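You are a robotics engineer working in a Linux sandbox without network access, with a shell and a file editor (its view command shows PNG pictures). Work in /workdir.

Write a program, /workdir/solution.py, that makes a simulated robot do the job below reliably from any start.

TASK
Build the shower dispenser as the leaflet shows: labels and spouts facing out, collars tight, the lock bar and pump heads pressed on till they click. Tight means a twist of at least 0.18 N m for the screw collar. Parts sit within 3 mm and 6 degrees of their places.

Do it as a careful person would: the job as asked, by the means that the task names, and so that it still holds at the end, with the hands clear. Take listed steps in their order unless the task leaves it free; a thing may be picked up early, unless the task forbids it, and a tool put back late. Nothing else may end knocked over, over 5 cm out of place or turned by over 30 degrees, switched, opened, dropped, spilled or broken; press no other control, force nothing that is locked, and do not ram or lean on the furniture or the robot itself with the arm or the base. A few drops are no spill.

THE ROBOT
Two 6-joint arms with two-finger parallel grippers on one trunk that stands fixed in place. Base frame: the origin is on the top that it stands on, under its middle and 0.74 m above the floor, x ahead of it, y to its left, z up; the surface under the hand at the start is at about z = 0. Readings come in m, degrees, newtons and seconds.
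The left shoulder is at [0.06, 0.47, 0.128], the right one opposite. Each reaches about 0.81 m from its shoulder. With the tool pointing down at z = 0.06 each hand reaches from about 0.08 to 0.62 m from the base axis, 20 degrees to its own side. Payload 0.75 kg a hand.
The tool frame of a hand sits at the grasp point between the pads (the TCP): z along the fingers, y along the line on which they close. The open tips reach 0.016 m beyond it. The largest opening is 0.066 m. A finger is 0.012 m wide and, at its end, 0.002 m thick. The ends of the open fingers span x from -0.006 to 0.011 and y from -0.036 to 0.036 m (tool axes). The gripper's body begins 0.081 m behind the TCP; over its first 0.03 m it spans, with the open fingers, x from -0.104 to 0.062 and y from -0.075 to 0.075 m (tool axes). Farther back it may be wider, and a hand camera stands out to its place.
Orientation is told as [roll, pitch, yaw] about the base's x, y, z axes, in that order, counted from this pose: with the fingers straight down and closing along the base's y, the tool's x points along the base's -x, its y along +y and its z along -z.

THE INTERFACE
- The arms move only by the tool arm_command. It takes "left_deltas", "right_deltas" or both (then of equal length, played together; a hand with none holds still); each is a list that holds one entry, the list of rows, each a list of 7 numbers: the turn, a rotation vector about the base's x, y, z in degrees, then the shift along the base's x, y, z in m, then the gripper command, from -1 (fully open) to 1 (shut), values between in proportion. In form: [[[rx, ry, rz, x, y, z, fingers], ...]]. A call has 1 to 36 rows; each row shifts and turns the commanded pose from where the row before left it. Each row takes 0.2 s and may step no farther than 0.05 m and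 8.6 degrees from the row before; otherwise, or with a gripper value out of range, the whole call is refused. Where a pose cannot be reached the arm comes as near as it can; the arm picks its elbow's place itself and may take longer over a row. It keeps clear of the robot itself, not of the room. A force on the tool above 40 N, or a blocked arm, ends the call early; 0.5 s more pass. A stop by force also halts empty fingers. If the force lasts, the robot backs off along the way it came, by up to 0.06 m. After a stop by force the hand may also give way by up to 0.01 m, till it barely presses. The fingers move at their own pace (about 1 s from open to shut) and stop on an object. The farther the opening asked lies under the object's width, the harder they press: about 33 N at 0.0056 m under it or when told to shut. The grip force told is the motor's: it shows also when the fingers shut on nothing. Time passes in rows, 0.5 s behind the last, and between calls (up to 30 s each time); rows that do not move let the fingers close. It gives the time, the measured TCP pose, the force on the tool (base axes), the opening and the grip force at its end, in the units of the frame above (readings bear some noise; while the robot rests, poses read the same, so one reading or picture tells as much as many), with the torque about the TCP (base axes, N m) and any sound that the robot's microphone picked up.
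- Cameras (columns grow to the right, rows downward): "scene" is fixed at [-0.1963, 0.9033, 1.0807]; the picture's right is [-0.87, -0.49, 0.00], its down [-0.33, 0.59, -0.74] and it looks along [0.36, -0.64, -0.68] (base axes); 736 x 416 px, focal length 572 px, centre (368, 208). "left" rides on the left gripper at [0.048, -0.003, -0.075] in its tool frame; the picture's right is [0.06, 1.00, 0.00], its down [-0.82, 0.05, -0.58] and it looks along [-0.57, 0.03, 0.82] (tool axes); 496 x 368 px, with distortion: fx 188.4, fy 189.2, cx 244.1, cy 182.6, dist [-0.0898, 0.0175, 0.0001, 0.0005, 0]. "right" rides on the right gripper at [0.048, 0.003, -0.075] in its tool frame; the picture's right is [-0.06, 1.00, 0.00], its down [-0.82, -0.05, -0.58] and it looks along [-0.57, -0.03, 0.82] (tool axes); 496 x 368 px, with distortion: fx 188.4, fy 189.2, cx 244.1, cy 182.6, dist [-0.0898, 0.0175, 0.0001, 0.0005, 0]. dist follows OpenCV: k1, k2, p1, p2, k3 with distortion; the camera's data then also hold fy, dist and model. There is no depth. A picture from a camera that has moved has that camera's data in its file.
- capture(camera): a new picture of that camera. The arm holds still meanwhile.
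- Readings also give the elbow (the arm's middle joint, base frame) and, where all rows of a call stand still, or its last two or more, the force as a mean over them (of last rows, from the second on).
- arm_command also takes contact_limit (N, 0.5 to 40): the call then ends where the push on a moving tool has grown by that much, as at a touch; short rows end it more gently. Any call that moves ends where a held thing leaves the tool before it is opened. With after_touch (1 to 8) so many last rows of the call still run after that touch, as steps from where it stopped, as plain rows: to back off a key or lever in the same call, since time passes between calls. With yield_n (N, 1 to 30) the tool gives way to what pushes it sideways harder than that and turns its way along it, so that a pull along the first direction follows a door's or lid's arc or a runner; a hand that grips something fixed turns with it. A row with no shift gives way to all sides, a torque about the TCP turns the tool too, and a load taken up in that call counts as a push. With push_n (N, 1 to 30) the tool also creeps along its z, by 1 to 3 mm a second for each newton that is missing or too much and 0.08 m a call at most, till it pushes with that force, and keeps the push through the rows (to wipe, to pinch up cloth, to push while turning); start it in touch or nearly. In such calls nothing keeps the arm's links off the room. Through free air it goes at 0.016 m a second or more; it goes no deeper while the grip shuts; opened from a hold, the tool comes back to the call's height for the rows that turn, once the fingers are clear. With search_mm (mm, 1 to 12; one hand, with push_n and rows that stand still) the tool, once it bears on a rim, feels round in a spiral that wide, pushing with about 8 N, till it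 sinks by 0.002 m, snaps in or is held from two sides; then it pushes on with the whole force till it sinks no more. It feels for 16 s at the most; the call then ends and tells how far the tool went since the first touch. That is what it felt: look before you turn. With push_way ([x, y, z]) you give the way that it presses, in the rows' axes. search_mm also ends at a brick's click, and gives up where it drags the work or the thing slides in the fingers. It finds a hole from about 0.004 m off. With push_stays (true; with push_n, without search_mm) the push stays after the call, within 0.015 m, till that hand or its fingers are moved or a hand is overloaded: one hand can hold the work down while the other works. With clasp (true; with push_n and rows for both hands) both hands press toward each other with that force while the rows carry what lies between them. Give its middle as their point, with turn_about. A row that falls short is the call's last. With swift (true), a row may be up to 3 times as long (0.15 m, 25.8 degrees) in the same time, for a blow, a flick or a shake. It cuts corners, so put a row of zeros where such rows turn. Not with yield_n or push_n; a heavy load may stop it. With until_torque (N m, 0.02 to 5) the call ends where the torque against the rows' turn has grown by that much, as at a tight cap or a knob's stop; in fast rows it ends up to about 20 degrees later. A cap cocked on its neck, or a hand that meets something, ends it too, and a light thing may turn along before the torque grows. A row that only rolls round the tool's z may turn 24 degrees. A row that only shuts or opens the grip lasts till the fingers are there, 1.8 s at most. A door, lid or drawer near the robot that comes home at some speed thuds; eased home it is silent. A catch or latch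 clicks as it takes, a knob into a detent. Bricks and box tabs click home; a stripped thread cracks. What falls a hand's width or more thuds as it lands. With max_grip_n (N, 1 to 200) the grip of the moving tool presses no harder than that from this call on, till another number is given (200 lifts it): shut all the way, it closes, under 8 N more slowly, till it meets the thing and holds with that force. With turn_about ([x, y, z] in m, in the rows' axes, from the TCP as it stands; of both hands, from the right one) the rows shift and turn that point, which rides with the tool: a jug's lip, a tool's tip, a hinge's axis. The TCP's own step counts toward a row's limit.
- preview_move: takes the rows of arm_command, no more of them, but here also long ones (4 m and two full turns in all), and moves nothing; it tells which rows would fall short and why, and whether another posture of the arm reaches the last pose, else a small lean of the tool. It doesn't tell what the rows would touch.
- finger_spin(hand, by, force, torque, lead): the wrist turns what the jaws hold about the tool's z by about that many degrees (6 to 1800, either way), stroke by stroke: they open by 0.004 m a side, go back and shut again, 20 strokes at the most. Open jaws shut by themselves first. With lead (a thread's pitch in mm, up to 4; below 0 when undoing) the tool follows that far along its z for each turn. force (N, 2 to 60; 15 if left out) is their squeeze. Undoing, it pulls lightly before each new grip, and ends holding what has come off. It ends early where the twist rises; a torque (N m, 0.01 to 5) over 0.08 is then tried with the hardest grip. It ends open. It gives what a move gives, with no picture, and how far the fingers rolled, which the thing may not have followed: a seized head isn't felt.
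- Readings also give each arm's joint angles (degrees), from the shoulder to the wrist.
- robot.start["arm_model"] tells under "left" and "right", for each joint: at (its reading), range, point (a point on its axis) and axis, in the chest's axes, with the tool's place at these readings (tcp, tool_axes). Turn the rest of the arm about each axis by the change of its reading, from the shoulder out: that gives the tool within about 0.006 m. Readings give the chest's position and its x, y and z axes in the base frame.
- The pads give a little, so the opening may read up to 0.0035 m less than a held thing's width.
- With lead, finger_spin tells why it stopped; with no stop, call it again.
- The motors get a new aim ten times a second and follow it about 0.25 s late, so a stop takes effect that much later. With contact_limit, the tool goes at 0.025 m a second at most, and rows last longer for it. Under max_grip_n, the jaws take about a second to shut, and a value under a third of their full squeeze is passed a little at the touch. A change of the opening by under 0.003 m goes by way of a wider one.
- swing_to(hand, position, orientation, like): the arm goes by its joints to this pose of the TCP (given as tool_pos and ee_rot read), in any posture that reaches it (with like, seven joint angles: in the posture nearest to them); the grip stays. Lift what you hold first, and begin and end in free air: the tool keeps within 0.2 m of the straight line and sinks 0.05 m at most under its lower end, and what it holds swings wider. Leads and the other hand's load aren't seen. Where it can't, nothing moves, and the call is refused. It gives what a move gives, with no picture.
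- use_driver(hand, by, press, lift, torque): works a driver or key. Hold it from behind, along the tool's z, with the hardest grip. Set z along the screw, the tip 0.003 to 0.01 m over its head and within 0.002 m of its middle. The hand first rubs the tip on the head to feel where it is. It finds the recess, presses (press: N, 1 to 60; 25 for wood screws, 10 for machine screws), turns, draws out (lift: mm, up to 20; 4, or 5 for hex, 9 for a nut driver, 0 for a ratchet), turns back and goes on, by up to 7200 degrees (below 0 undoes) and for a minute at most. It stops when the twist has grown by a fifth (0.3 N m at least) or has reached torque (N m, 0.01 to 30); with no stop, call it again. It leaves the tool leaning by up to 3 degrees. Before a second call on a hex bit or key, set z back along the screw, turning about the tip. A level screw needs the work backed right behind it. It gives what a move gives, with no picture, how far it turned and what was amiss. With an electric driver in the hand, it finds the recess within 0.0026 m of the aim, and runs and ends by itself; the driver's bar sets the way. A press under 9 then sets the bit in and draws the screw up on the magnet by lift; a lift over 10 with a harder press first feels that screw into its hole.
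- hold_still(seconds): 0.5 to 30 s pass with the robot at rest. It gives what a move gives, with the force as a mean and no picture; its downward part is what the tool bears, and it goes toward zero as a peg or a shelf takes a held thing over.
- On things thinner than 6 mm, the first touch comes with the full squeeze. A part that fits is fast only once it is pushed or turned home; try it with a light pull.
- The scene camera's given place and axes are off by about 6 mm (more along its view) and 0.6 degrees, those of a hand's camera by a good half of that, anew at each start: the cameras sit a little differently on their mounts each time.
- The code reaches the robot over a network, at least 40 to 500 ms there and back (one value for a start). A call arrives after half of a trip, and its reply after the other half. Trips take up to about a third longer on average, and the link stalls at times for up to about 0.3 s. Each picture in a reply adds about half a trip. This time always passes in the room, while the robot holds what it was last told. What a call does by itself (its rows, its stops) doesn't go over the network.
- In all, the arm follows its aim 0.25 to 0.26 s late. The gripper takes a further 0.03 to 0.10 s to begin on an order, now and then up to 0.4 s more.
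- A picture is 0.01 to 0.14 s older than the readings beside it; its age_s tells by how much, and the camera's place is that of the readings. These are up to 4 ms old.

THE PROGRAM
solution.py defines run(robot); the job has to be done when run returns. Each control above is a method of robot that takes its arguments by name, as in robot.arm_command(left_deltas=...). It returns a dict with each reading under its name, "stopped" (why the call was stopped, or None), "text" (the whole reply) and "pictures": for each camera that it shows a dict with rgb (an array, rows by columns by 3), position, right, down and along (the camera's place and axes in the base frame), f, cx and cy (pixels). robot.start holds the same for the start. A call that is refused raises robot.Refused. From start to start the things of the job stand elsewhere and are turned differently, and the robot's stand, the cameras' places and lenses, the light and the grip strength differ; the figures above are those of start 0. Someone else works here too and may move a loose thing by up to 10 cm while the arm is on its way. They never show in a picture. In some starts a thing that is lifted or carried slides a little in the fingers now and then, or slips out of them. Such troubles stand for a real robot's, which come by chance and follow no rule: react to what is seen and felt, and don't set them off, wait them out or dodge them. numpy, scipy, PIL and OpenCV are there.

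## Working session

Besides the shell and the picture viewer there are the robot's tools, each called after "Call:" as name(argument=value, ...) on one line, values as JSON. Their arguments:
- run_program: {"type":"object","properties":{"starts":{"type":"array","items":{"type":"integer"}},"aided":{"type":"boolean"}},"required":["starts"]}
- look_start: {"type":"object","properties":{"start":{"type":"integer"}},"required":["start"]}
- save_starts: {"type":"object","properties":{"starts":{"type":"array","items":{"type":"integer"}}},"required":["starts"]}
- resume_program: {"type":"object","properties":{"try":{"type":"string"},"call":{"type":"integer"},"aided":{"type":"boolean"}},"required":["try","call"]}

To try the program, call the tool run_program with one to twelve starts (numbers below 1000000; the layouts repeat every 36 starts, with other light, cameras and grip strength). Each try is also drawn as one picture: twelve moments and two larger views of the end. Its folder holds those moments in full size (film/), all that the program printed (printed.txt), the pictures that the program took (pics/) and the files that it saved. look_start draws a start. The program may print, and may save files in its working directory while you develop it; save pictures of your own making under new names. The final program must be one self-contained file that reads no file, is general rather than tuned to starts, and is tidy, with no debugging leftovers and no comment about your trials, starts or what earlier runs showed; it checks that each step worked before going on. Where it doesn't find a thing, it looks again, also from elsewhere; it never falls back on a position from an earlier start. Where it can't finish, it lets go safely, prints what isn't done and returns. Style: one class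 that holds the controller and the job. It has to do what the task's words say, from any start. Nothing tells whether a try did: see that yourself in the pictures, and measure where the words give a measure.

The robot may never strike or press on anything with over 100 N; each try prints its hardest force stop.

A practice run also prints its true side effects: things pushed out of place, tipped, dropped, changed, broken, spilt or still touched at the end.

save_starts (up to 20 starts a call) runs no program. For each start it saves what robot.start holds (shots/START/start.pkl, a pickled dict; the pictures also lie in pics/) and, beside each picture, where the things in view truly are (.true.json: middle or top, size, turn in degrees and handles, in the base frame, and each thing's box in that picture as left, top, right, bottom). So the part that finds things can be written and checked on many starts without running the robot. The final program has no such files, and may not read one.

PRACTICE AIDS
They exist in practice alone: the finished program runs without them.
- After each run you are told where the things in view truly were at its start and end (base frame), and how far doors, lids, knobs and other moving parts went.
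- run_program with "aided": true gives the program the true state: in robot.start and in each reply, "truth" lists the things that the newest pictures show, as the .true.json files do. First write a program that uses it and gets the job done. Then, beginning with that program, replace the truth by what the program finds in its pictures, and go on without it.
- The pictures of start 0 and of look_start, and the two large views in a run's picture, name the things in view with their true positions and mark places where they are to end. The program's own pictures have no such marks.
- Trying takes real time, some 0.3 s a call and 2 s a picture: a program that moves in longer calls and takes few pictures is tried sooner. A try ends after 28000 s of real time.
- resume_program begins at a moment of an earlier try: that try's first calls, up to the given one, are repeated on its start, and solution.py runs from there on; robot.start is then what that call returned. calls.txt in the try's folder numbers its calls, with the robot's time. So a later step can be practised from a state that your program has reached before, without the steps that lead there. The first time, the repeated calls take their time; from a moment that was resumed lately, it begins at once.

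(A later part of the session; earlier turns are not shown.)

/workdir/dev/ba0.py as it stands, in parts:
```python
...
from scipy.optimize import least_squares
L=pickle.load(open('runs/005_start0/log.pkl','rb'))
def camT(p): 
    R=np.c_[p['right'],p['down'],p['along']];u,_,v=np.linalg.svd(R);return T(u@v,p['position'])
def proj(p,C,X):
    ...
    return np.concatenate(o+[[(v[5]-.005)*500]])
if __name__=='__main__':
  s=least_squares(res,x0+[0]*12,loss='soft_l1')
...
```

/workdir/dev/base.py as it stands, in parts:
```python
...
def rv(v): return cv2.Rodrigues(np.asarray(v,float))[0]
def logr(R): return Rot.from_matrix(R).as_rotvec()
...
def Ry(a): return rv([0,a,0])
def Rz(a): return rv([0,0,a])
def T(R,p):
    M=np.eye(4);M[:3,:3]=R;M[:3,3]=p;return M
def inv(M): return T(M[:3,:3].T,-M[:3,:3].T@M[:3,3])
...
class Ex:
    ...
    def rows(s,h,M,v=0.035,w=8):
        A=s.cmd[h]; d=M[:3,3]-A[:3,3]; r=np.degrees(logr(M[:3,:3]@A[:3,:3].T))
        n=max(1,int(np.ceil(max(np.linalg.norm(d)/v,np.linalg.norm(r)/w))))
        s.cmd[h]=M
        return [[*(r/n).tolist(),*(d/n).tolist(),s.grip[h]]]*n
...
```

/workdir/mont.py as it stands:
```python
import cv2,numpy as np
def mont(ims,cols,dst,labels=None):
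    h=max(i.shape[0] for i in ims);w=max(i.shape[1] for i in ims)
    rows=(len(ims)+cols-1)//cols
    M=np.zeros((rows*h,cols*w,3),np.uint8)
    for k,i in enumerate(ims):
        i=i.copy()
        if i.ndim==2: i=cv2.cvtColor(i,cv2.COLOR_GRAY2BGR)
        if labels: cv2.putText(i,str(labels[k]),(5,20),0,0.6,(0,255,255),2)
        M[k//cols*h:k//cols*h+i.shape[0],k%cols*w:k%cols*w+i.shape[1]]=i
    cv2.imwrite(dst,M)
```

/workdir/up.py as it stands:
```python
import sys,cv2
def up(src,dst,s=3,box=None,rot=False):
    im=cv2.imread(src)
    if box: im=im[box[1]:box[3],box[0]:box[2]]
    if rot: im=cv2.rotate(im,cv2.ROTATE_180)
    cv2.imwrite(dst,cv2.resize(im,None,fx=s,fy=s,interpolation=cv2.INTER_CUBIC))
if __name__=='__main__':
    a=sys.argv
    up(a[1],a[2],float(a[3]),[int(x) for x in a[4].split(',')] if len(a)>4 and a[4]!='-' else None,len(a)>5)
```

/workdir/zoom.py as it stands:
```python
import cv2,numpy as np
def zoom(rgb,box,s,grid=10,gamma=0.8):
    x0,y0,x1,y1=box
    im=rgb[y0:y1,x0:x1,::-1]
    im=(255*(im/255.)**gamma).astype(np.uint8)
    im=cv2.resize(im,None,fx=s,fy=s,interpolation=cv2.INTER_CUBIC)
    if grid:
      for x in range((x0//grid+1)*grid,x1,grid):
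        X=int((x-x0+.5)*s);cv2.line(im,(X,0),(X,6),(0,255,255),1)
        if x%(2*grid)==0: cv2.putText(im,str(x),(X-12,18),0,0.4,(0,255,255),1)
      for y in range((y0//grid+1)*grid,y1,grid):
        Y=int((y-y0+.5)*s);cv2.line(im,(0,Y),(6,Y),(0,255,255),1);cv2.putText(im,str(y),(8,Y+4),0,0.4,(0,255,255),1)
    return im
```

```bash
cd /workdir; cat > dev/eng.py <<'E'
import sys; sys.path.insert(0,'dev')
from base import *
from scipy.optimize import least_squares
def unit(v):
    v=np.asarray(v,float);return v/np.maximum(np.linalg.norm(v,axis=-1,keepdims=True),1e-12)
def camT(p): 
    R=np.c_[p['right'],p['down'],p['along']];u,_,v=np.linalg.svd(R);return T(u@v,p['position'])
def ap(M,X): return np.asarray(X,float)@M[:3,:3].T+M[:3,3]
class Shape:
    def __init__(s): s.rows=[];s.boxes=[];s.cyls=[];s.tags=[]
    def add(s,B,D,O,rho,pol,tag):
        n=len(B);s.rows.append(np.c_[B,np.broadcast_to(D,(n,3)),np.broadcast_to(O,(n,3)),np.broadcast_to(rho,n),np.full(n,pol)]);s.tags+=[tag]*n
    def line(s,a,b,n,out=(0,0,0),pol=0,tag=''):
        a,b=np.array(a,float),np.array(b,float);t=(np.arange(n)[:,None]+.5)/n
        s.add(a+t*(b-a),unit(b-a),out,0,pol,tag)
    def ring(s,c,r,n,pol=0,tag='',a0=0,a1=2*np.pi):
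        t=a0+(np.arange(n)+.5)/n*(a1-a0);o=np.c_[np.cos(t),np.sin(t),0*t]
        s.add(np.array(c)+r*o,np.c_[-o[:,1],o[:,0],0*t],o,0,pol,tag)
    def tube(s,a,b,r,n,pol=0,tag='',r1=None):
        a,b=np.array(a,float),np.array(b,float);t=(np.arange(n)[:,None]+.5)/n
        rr=r+t[:,0]*((r if r1 is None else r1)-r)
        for k in(-1,1): s.add(a+t*(b-a),unit(b-a),(0,0,0),k*rr,pol,tag)
    def rect(s,x0,x1,y0,y1,z,nx,ny,pol=0,tag=''):
        if nx: s.line((x0,y0,z),(x1,y0,z),nx,(0,-1,0),pol,tag);s.line((x0,y1,z),(x1,y1,z),nx,(0,1,0),pol,tag)
        if ny: s.line((x0,y0,z),(x0,y1,z),ny,(-1,0,0),pol,tag);s.line((x1,y0,z),(x1,y1,z),ny,(1,0,0),pol,tag)
    def box(s,lo,hi): s.boxes.append((np.minimum(lo,hi),np.maximum(lo,hi)))
    def cyl(s,x,y,z0,z1,r): s.cyls.append((x,y,z0,z1,r))
    def done(s): s.A=np.concatenate(s.rows);s.tags=np.array(s.tags);return s
    def pts(s,M,eye):
        A=s.A;B,D,O,rho=ap(M,A[:,:3]),A[:,3:6]@M[:3,:3].T,A[:,6:9]@M[:3,:3].T,A[:,9:10]
        w=eye-B;w-=D*(w*D).sum(1,keepdims=True);d=np.linalg.norm(w,axis=1,keepdims=True);w/=d
        n=np.cross(D,w)*np.sign(rho);k=np.minimum(np.abs(rho)/d,.99)
        return B+np.abs(rho)*(n*np.sqrt(1-k*k)+w*k),D,np.where(rho!=0,n,O)
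    def hides(s,M,eye,P,eps=4e-4):
        I=inv(M);e=ap(I,eye);d=ap(I,P)-e;hid=np.zeros(len(P),bool);d=np.where(np.abs(d)<1e-9,1e-9,d)
        for lo,hi in s.boxes:
            a,b=(lo+eps-e)/d,(hi-eps-e)/d;t0=np.minimum(a,b).max(1);t1=np.maximum(a,b).min(1);hid|=(t0<t1)&(t0<1)&(t1>0)
        for x,y,z0,z1,r in s.cyls:
            o=e[:2]-(x,y);A=(d[:,:2]**2).sum(1);B=d[:,:2]@o;q=B*B-A*(o@o-(r-eps)**2);sq=np.sqrt(np.maximum(q,0))
            a,b=(z0+eps-e[2])/d[:,2],(z1-eps-e[2])/d[:,2]
            t0=np.maximum((-B-sq)/A,np.minimum(a,b));t1=np.minimum((-B+sq)/A,np.maximum(a,b));hid|=(q>0)&(t0<t1)&(t0<1)&(t1>0)
        return hid
class View:
    def __init__(s,p,mask=None):
        s.p=p;s.C=camT(p);s.rgb=p['rgb'];s.im=s.rgb.astype(np.float32);s.k=p.get('dist',np.zeros(5));s.f=np.array([p['f'],p.get('fy',p['f'])]);s.c=np.array([p['cx'],p['cy']])
        s.mask=np.zeros(s.im.shape[:2],np.uint8) if mask is None else mask
    def proj(s,X,C=None):
        C=s.C if C is None else C
        Y=(np.asarray(X,float)-C[:3,3])@C[:3,:3];x=Y[...,:2]/np.maximum(Y[...,2:],1e-3);r=np.minimum((x**2).sum(-1,keepdims=True),6)
        k=s.k;u,v=x[...,:1],x[...,1:]
        return (x*(1+k[0]*r+k[1]*r*r)+np.concatenate([2*k[2]*u*v+k[3]*(r+2*u*u),k[2]*(r+2*v*v)+2*k[3]*u*v],-1))*s.f+s.c
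    def ray(s,U,C=None):
        C=s.C if C is None else C
        K=np.array([[s.f[0],0,s.c[0]],[0,s.f[1],s.c[1]],[0,0,1]])
        x=cv2.undistortPointsIter(np.asarray(U,float).reshape(-1,1,2),K,np.asarray(s.k,float),None,None,(1,30,0))[:,0]
        return np.c_[x,np.ones(len(x))]@C[:3,:3].T
    def onz(s,U,z,C=None):
        C=s.C if C is None else C
        d=s.ray(U,C);return C[:3,3]+d*((z-C[2,3])/d[:,2:])
    def free(s,U,m=3):
        h,w=s.mask.shape;ok=(U[:,0]>m)&(U[:,1]>m)&(U[:,0]<w-1-m)&(U[:,1]<h-1-m);I=np.where(ok[:,None],U,0).round().astype(int)
        return ok&(s.mask[I[:,1],I[:,0]]==0)
    def edges(s,P,D,O,pol,L,C=None):
        U=s.proj(P,C);t=unit(s.proj(P+D*1e-4,C)-U);n=np.c_[-t[:,1],t[:,0]];n*=np.where(((s.proj(P+O*1e-4,C)-U)*n).sum(1)<0,-1,1)[:,None]
        k=np.arange(-2*int(L+2),2*int(L+2)+1)*.5
        G=(U[:,None,None]+k[None,:,None,None]*n[:,None,None]+np.array([-1.,0,1])[None,None,:,None]*t[:,None,None]).astype(np.float32).reshape(len(U),-1,2)
        pr=cv2.remap(s.im,G,None,cv2.INTER_CUBIC,borderMode=cv2.BORDER_REPLICATE).reshape(len(U),len(k),3,3).mean(2)
        g=(pr[:,3:]+pr[:,2:-1]-pr[:,1:-2]-pr[:,:-3])/2;k=k[1:-2]+.25
        lum=g.mean(2);ch=np.linalg.norm(g-lum[...,None],axis=2)*2
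        e=np.hypot(np.where(pol[:,None]==0,lum,np.maximum(-pol[:,None]*lum,0)),ch)
        pk=(e[:,1:-1]>=e[:,:-2])&(e[:,1:-1]>e[:,2:])
        sc=pk*np.sqrt(e[:,1:-1])*np.exp(-.5*(k[1:-1]/(.6*L))**2);j=sc.argmax(1)+1;i=np.arange(len(U))
        a,b,c=e[i,j-1],e[i,j],e[i,j+1];off=k[j]+.25*(a-c)/np.minimum(a-2*b+c,-1e-6)
        w=np.clip((b-2)/8,0,1)*(np.abs(off)<L)*(sc.max(1)>0)
        return U+np.clip(off,-L,L)[:,None]*n,n,w
def visible(v,sh,M,others,C=None):
    C=v.C if C is None else C
    P,D,O=sh.pts(M,C[:3,3]);ok=v.free(v.proj(P,C))&((P-C[:3,3])@C[:3,2]>.02)
    for o,N in others: ok&=~o.hides(N,C[:3,3],P)
    return P,D,O,ok
def move(M,d): return T(rv(d[:3])@M[:3,:3],M[:3,3]+d[3:])
def draw(v,items,s=3,box=None,C=None,gamma=.8):
    x0,y0,x1,y1=box or (0,0,v.rgb.shape[1],v.rgb.shape[0])
    im=cv2.resize((255*(v.rgb[y0:y1,x0:x1,::-1]/255.)**gamma).astype(np.uint8),None,fx=s,fy=s,interpolation=cv2.INTER_CUBIC)
    for sh,M in items:
        P,D,O,ok=visible(v,sh,M,items,C)
        for u in v.proj(P[ok],C): cv2.circle(im,tuple((((u-(x0,y0)+.5)*s-.5)*16).astype(int)),16,(0,0,255),-1,16,4)
    return im
def openmask(h):
    m=np.zeros((368,496),np.uint8)
    pl={'left':[[(0,178),(186,136),(190,158),(118,345),(100,368),(0,368)],[(496,196),(314,143),(306,165),(376,350),(396,368),(496,368)]],
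        'right':[[(0,196),(180,144),(186,165),(118,355),(108,368),(0,368)],[(496,168),(300,135),(296,160),(366,345),(386,368),(496,368)]]}[h]
    for p in pl: cv2.fillPoly(m,[np.array(p)],1)
    return cv2.dilate(m,np.ones((7,7)))
E
cat > dev/ba1.py <<'E'
from eng import *
from mont import mont
L=pickle.load(open('runs/005_start0/log.pkl','rb'))
G=dict(px=.04,py=.137,pz=.0055,wx=.0315,wy=.1026,wz=.046,ix=.027,iy=.096,ez=.046,dx=.025,d0=.027,d1=.041,dz=.047,tx=.012,ty=.159,tz=.003,sy=.12,pr=.007,postz=.136,pinr=.003,
 bx=.132,by=.027,hp=.068,hr=.019,sp=.12,sr=.0035,cr=.017,ci=.007,ch=.0185,nr=.014,ni=.0095,nz=.141,bw=.025,bz=.122)
def cradle(g):
    globals().update(g);s=Shape()
    s.rect(-px,px,-py,py,pz,10,30,0,'plate');s.box((-px,-py,0),(px,py,pz))
    for k in(-1,1):
        s.line((k*wx,-wy,wz),(k*wx,wy,wz),26,(k,0,0),1,'wx');s.line((k*ix,-wy,wz),(k*ix,wy,wz),26,(-k,0,0),1,'ix');s.box((k*ix,-wy,0),(k*wx,wy,wz))
        s.line((-dx,k*iy,ez),(dx,k*iy,ez),8,(0,-k,0),1,'iy');s.box((-dx,k*iy,0),(dx,k*wy,ez))
        s.rect(-dx,dx,*sorted((k*d0,k*d1)),dz,8,0,1,'div');s.box((-dx,k*d0,0),(dx,k*d1,dz))
        s.line((-tx,k*ty,tz),(tx,k*ty,tz),4,(0,k,0),0,'tab');s.rect(-tx,tx,*sorted((k*(py+.003),k*ty)),tz,0,3,0,'tab')
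        s.tube((0,k*sy,.05),(0,k*sy,postz),pr,14,0,'post');s.cyl(0,k*sy,0,postz,pr);s.ring((0,k*sy,postz),pr,12,1,'ptop')
        s.tube((0,k*sy,postz+.002),(0,k*sy,.146),pinr,3,0,'pin');s.cyl(0,k*sy,postz,.149,pinr)
    return s.done()
def bar(g):
    globals().update(g);s=Shape();s.rect(-bx,bx,-by,by,.003,24,6,0,'bar');s.box((-bx,-by,-.003),(bx,by,.003))
    for k in(-1,0,1): s.ring((k*hp,0,.003),hr,16,1*0,'hole')
    for k in(-1,1): s.ring((k*sp,0,.003),sr,8,-1,'sh')
    return s.done()
def collar(g):
    globals().update(g);s=Shape();s.ring((0,0,ch),ci,10,-1,'ci');s.tube((0,0,.003),(0,0,ch-.002),cr,3,-1,'cs');s.cyl(0,0,0,ch,cr)
    return s.done()
def bottle(g):
    globals().update(g);s=Shape();s.ring((0,0,nz),ni,14,-1,'ni');s.tube((0,0,bz+.004),(0,0,nz),nr,3,0,'ns');s.cyl(0,0,bz,nz,nr);s.box((-bw,-bw,0),(bw,bw,bz))
    return s.done()
d=np.radians
poses0=[('cradle',T(np.eye(3),[.25,.15,0])),('bar',T(Rz(d(-12))@Ry(d(5)),[.295,.335,.012])),('collar',T(np.eye(3),[.284,-.206,0])),('collar',T(np.eye(3),[.402,.085,0])),('collar',T(np.eye(3),[.126,.13,0])),
  ('bottle',T(Rz(d(-115)),[.428,.224,0])),('bottle',T(Rz(d(-28)),[.392,.439,0])),('bottle',T(Rz(d(33)),[.112,.225,0]))]
def items(g,poses):
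    sh={k:globals()[k](g) for k in('cradle','bar','collar','bottle')};return [(sh[k],M) for k,M in poses]
def fitcam(v,it,Ls=(8,6,4,3,2,2)):
    for Lr in Ls:
        obs=[]
        for sh,M in it:
            P,D,O,ok=visible(v,sh,M,it)
            if ok.sum(): obs.append((P[ok],*v.edges(P[ok],D[ok],O[ok],sh.A[ok,10],Lr)))
        P,U,n,w=[np.concatenate(x) for x in zip(*obs)]
        f=lambda x:np.r_[((v.proj(P,move(v.C,x))-U)*n).sum(1)*np.sqrt(w),x[:3]*10,x[3:]*50]
        r=least_squares(f,np.zeros(6),loss='cauchy',f_scale=Lr/4);v.C=move(v.C,r.x)
    return len(P),np.mean((np.abs(r.fun[:-6])<.7)&(w>.2))
def coarse(v,it):
    g=cv2.GaussianBlur(v.im,(0,0),1.0);gx=cv2.Sobel(g,cv2.CV_32F,1,0)/8;gy=cv2.Sobel(g,cv2.CV_32F,0,1)/8
    PP=[];DD=[]
    for sh,M in it:
        P,D,O,ok=visible(v,sh,M,it);PP.append(P[ok]);DD.append(D[ok])
    P=np.concatenate(PP);D=np.concatenate(DD);U=v.proj(P);t=unit(v.proj(P+D*1e-4)-U);best=(0,)
    for a in np.arange(-6,6.1,.5):
      for b in np.arange(-6,6.1,.5):
        C=move(v.C,np.r_[d([a,b,0]),0,0,0]);u=v.proj(P,C).astype(np.float32)[None]
        x=cv2.remap(gx,u,None,1)[0];y=cv2.remap(gy,u,None,1)[0]
        e=np.minimum(np.linalg.norm(-x*t[:,1:]+y*t[:,:1],axis=1),15)-np.minimum(np.linalg.norm(x*t[:,:1]+y*t[:,1:],axis=1),15)
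        if e.sum()>best[0]: best=(e.sum(),C)
    v.C=best[1]
if __name__=='__main__':
    it=items(G,poses0);V={}
    for i,l in enumerate(L[:-1]):
        v=View(l['pic'],openmask(l['cam']));C0=v.C.copy();coarse(v,it);n,q=fitcam(v,it,(5,4,3,2,2));V[i]=v
        print(i,l['cam'],n,round(q,2),np.degrees(logr(v.C[:3,:3]@C0[:3,:3].T)).round(2),((v.C-C0)[:3,3]*1e3).round(1))
    pickle.dump({i:v.C for i,v in V.items()},open('v/C.pkl','wb'))
    mont([draw(V[i],it,2) for i in (1,7,19,34)],2,'v/a.png')
E
PYTHONPATH=. python3 dev/ba1.py
```

```text
Traceback (most recent call last):
  File "/workdir/dev/ba1.py", line 1, in <module>
    from eng import *
  File "/workdir/dev/eng.py", line 2, in <module>
    from base import *
  File "/workdir/dev/base.py", line 1, in <module>
    import numpy as np, cv2, pickle, time, math
ModuleNotFoundError: No module named 'cv2'
```

View /workdir/v/a.png

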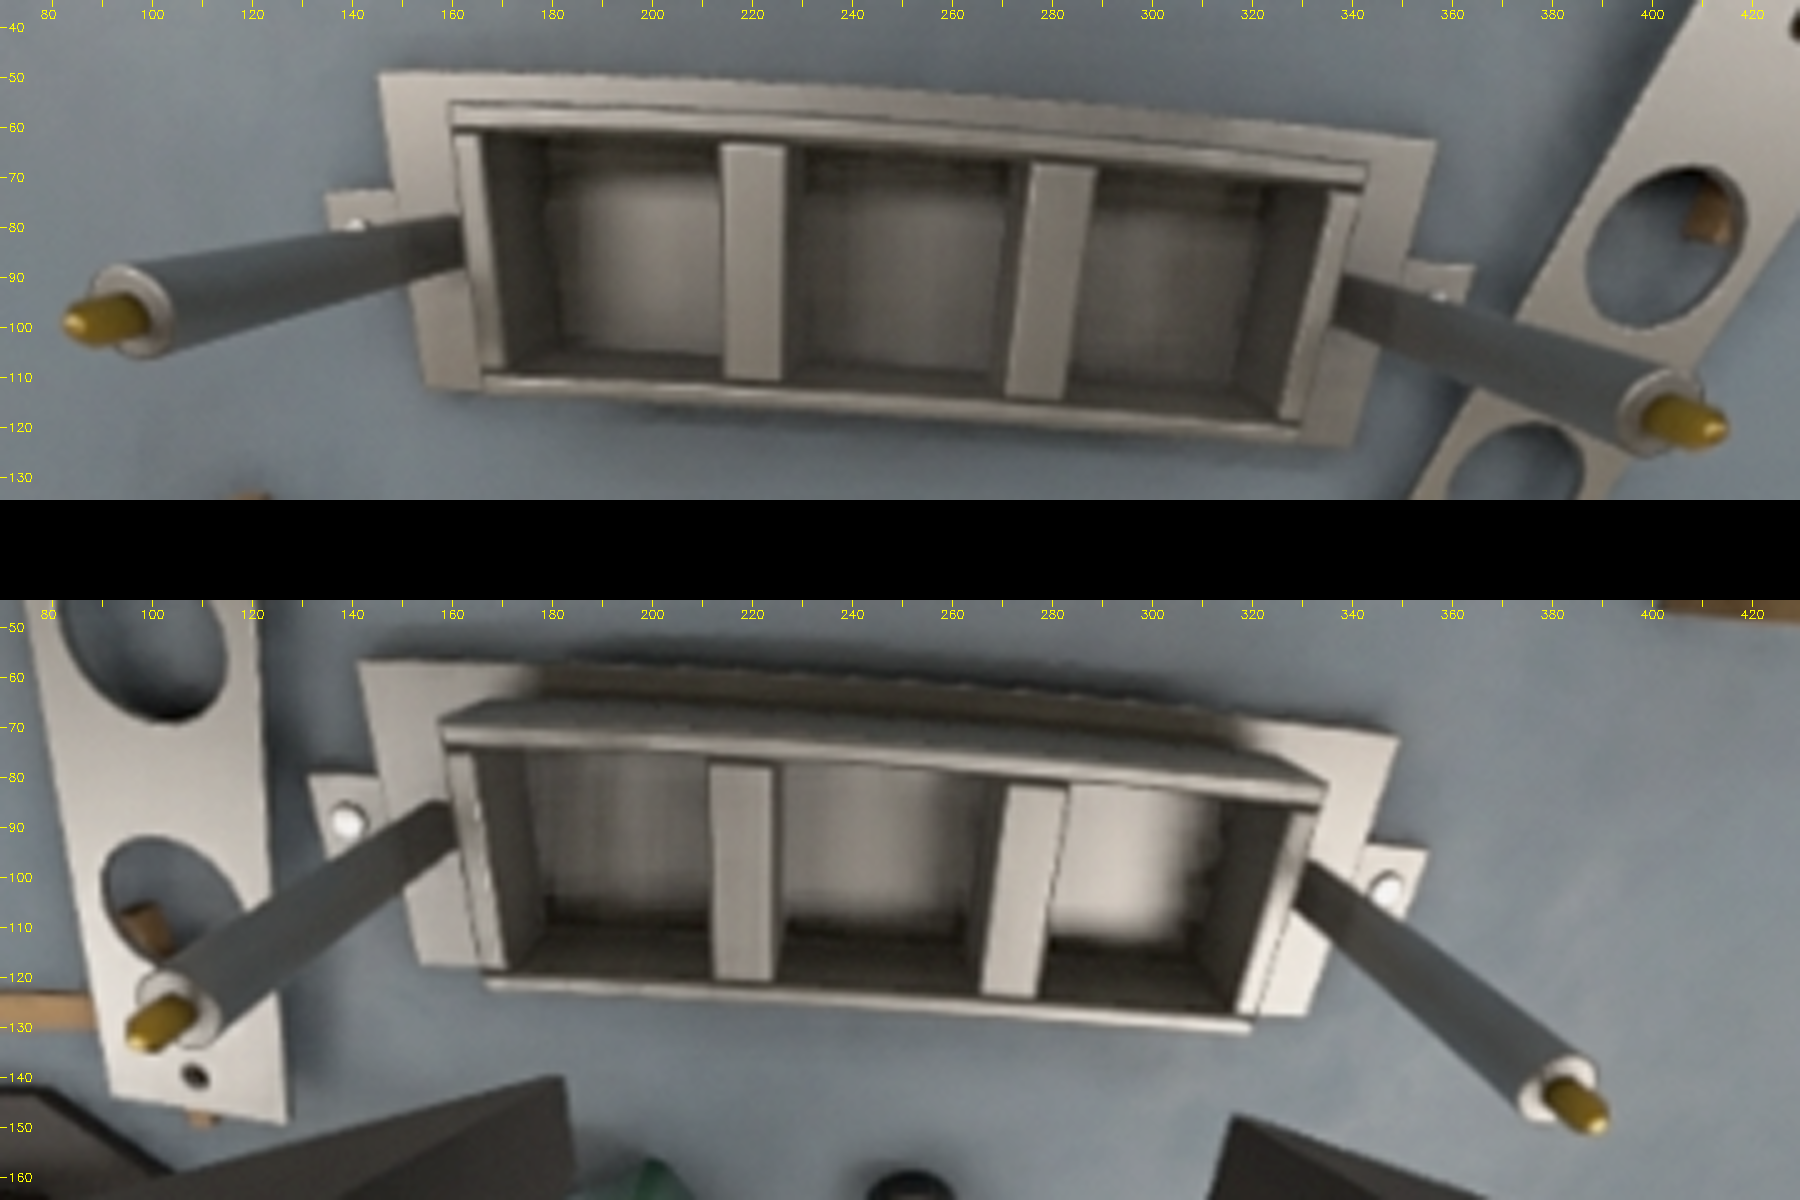

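```bash
cd /workdir; mv mont.py zoom.py up.py dev/; python3 dev/ba1.py
```

```text
0 left 482 0.79 [-1.55  2.08 -1.17] [1.9 0.4 0.3]
1 left 426 0.77 [-1.46  2.36 -0.07] [ 2.  -1.1  0.2]
2 left 429 0.77 [-1.92  2.23 -0.12] [ 2.  -0.3  0.6]
3 left 403 0.82 [-1.31  2.52 -0.3 ] [ 2.6  0.  -0.3]
4 left 339 0.79 [-1.23  3.   -0.01] [ 3.4 -0.8  0.4]
5 left 394 0.69 [-2.24  2.06 -0.17] [ 1.8  1.9 -0.2]
6 left 305 0.68 [-2.67  2.89  0.  ] [ 2.4  2.3 -2.9]
7 left 290 0.86 [-1.92  2.35  0.06] [-3.5 -0.8 -2.9]
8 left 263 0.74 [-1.68  2.35 -0.13] [-4.9  0.5 -4.1]
9 left 415 0.72 [-1.96  2.35 -0.15] [-4.7  4.1 -3.8]
10 left 291 0.87 [-1.98  2.35  0.02] [-3.4 -0.5 -3.1]
11 left 427 0.8 [-1.48  2.41 -0.05] [ 1.9 -1.   0.1]
12 left 366 0.7 [-1.98  3.07  0.  ] [5.1 4.2 0. ]
13 left 356 0.77 [-1.88  3.03 -0.07] [ 2.8  6.2 -1.4]
14 left 427 0.82 [-1.45  2.38 -0.07] [ 1.9 -0.8  0.2]
15 left 168 0.8 [-1.94  2.17  0.32] [ 0.2 -1.8 -2.1]
16 left 67 1.0 [-0.8   2.14  1.13] [ 1.7 -3.3  1.4]
17 left 300 0.73 [-0.79  3.07  0.12] [ 3.6  1.6 -0.9]
18 left 349 0.77 [-2.3   1.8  -0.21] [ 0.7 -0.1  1.2]
19 left 429 0.76 [-1.77  3.15 -0.41] [ 2.7  4.7 -0.3]
20 left 464 0.76 [-1.47  2.29 -1.06] [2.  0.4 0.6]
21 left 164 0.88 [-2.62  1.19 -1.23] [ 1.7  2.9 -4.5]
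22 left 151 0.84 [-2.87  0.36 -0.71] [-0.1  0.9 -4.4]
23 left 412 0.74 [-2.81  1.1  -0.48] [ 1.8 -0.5 -1.3]
24 left 455 0.79 [-1.35  3.12 -0.79] [3.9 0.6 1.4]
25 left 361 0.79 [-1.13  2.57 -1.12] [ 3.8  2.1 -0.1]
26 left 85 0.72 [-3.21  1.57 -0.19] [ 3.3  3.5 -5.4]
27 left 116 0.72 [-3.04  1.46  0.18] [ 1.9  0.8 -6. ]
28 left 386 0.83 [-2.83  1.25  0.1 ] [-2.1 -2.  -4.1]
29 left 441 0.81 [-3.05  0.64 -0.9 ] [ 2.2  0.6 -2. ]
30 right 314 0.78 [ 0.58  1.66 -0.67] [1.2 5.6 6.8]
31 right 129 0.5 [ 3.15  6.05 -0.08] [22.3 -9.  -5. ]
32 right 454 0.69 [ 2.33  1.67 -1.05] [-2.9 -4.6 -5.8]
33 right 330 0.76 [ 0.95  1.91 -0.68] [2.9 0.9 4.4]
34 right 320 0.78 [ 0.64  1.91 -0.6 ] [-0.6  1.   2.9]
35 right 399 0.73 [ 0.69  2.21 -0.81] [-0.4  1.4  3.1]
36 right 264 0.56 [ 1.62  2.31 -0.59] [ 0.4 -1.1 -1.1]
37 right 372 0.65 [ 0.54  3.1  -0.34] [ 6.3 -4.1 -0.5]
38 right 417 0.71 [ 0.66  2.16 -0.76] [-1.3  1.2  3.5]
39 right 16 1.0 [ 2.25  1.76 -0.84] [ 3.1 -1.4 -4.2]
40 right 190 0.87 [ 0.9   2.04 -0.99] [1.6 3.  5.4]
41 right 37 0.73 [0.02 3.01 0.38] [4.7 1.  4.9]
42 right 51 0.61 [-0.57  3.75  0.18] [ 4.8 -1.2  6. ]
43 right 191 0.86 [ 0.93  1.97 -0.99] [1.5 3.  4.7]
```

```bash
cd /workdir; cat > dev/ba.py <<'E'
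from eng import *
def bundle(V,G,build,sig,Ls=(3,2.5,2,2,1.5),camsig=(.1,.02),campri=None):
    "G: dict of parameters; build(g,i)->items for view i; sig: prior sigma per parameter"
    keys=[k for k in G if sig.get(k,.002)>0];G0=dict(G);idx=list(V);nk=len(keys)
    C0={i:(campri[i] if campri else V[i].C.copy()) for i in idx}
    for Lr in Ls:
        H=np.zeros((nk+6*len(idx),)*2);b=np.zeros(len(H));st={}
        base=build(G);alt=[build({**G,k:G[k]+1e-5}) for k in keys]
        for a,i in enumerate(idx):
            v=V[i];it=base(i);oks=[];obs=[]
            for sh,M in it:
                P,D,O,ok=visible(v,sh,M,it);oks.append(ok)
                if ok.sum(): obs.append((P[ok],*v.edges(P[ok],D[ok],O[ok],sh.A[ok,10],Lr),sh.tags[ok]))
            sl=np.r_[np.arange(nk),nk+6*a+np.arange(6)]
            if obs:
                P,U,n,w,tg=[np.concatenate(x) for x in zip(*obs)]
                r=((v.proj(P)-U)*n).sum(1);J=[]
                for f in alt:
                    Q=np.concatenate([sh.pts(M,v.C[:3,3])[0][ok] for (sh,M),ok in zip(f(i),oks)]);J.append((((v.proj(Q)-U)*n).sum(1)-r)/1e-5)
                for e in np.eye(6): J.append((((v.proj(P,move(v.C,e*1e-5))-U)*n).sum(1)-r)/1e-5)
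                J=np.array(J).T;W=w/(1+(r/(Lr/4))**2)
                H[np.ix_(sl,sl)]+=J.T@(J*W[:,None]);b[sl]-=J.T@(W*r)
                for t in set(tg): m=tg==t;st.setdefault(str(t),[]).append(np.c_[r[m],w[m]])
            c=sl[nk:];pw=np.repeat(1/np.array(camsig)**2,3);H[c,c]+=pw;b[c]-=pw*np.r_[logr(v.C[:3,:3]@C0[i][:3,:3].T),(v.C-C0[i])[:3,3]]
        for j,k in enumerate(keys): p=1/sig.get(k,.002)**2;H[j,j]+=p;b[j]-=p*(G[k]-G0[k])
        x=np.linalg.solve(H,b)
        for j,k in enumerate(keys): G[k]+=x[j]
        for a,i in enumerate(idx): V[i].C=move(V[i].C,x[nk+6*a:nk+6*a+6])
    S=np.linalg.inv(H)
    print(' '.join(f'{k}={G[k]*1e3:.2f}({np.sqrt(S[j,j])*1e3:.1f})' for j,k in enumerate(keys)))
    o=[]
    for t,x in sorted(st.items()):
        x=np.concatenate(x);g=x[:,1]>.2;o.append(f'{t}:{g.mean():.2f}/{np.median(np.abs(x[g,0])) if g.any() else 0:.2f}')
    print(' '.join(o))
    return {i:S[nk+6*a:nk+6*a+6,nk+6*a:nk+6*a+6] for a,i in enumerate(idx)}
E
cat > dev/ba2.py <<'E'
from ba1 import *
from ba import bundle
Cs=pickle.load(open('v/C.pkl','rb'));V={}
for i,C in Cs.items():
    if i in(31,32,39,41,42,16,26):continue
    V[i]=View(L[i]['pic'],openmask(L[i]['cam']));V[i].C=C
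sig={'bx':.0003,'by':.0003,'nz':.0003,'ch':.0003,'bw':0}
for k,(n,M) in enumerate(poses0):
    for j in range(6):
        key=f'o{k}_{j}';G[key]=0.
        sig[key]=(.02 if j<3 else .0003) if n=='bar' else (.02 if j in(2,3,4) else 0) if n=='cradle' else (.0003 if j in(3,4) else 0)
def build(g):
    it=items(g,[(n,move(M,np.array([g[f'o{k}_{j}'] for j in range(6)]))) for k,(n,M) in enumerate(poses0)]);return lambda i:it
S=bundle(V,G,build,sig,(3,3,2.5,2,2,2,1.5,1.5))
pickle.dump(({i:v.C for i,v in V.items()},S,G),open('v/C2.pkl','wb'))
it=build(G)(0)
mont([draw(V[i],it,3,(40,0,460,200)) for i in (1,7,19,34)],1,'v/a.png')
E
time python3 dev/ba2.py
```

```text
px=39.54(0.1) py=134.63(0.1) pz=7.17(0.3) wx=30.70(0.0) wy=102.60(2.0) wz=45.27(0.3) ix=27.25(0.0) iy=95.13(0.1) ez=44.79(0.3) dx=25.00(2.0) d0=27.08(0.1) d1=40.85(0.1) dz=45.17(0.3) tx=11.61(0.1) ty=156.55(0.2) tz=3.60(0.4) sy=119.79(0.2) pr=6.84(0.0) postz=133.53(0.3) pinr=3.17(0.1) bx=131.81(0.1) by=26.98(0.1) hp=68.01(0.1) hr=19.49(0.1) sp=119.94(0.2) sr=3.79(0.1) cr=17.05(0.1) ci=7.06(0.1) ch=18.43(0.2) nr=13.13(0.1) ni=10.03(0.1) nz=141.67(0.2) bz=122.00(2.0) o0_2=1.24(0.6) o0_3=-0.17(0.1) o0_4=0.09(0.1) o1_0=69.01(4.5) o1_1=-53.08(1.8) o1_2=1.60(1.2) o1_3=-0.53(0.2) o1_4=-0.39(0.2) o1_5=-0.49(0.2) o2_3=-0.10(0.2) o2_4=0.08(0.3) o3_3=-0.17(0.2) o3_4=-0.25(0.2) o4_3=0.31(0.2) o4_4=0.04(0.2) o5_3=0.39(0.2) o5_4=0.23(0.2) o6_3=0.06(0.2) o6_4=0.18(0.2) o7_3=0.04(0.2) o7_4=0.11(0.2)
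bar:1.00/0.11 ci:1.00/0.13 cs:1.00/0.10 div:1.00/0.18 hole:1.00/0.13 ix:1.00/0.23 iy:1.00/0.20 ni:0.94/0.21 ns:0.90/0.27 pin:0.96/0.19 plate:0.98/0.21 post:0.98/0.16 ptop:0.93/0.30 sh:1.00/0.17 tab:1.00/0.17 wx:1.00/0.21
real	0m31.648s
user	0m57.075s
sys	0m0.199s
```

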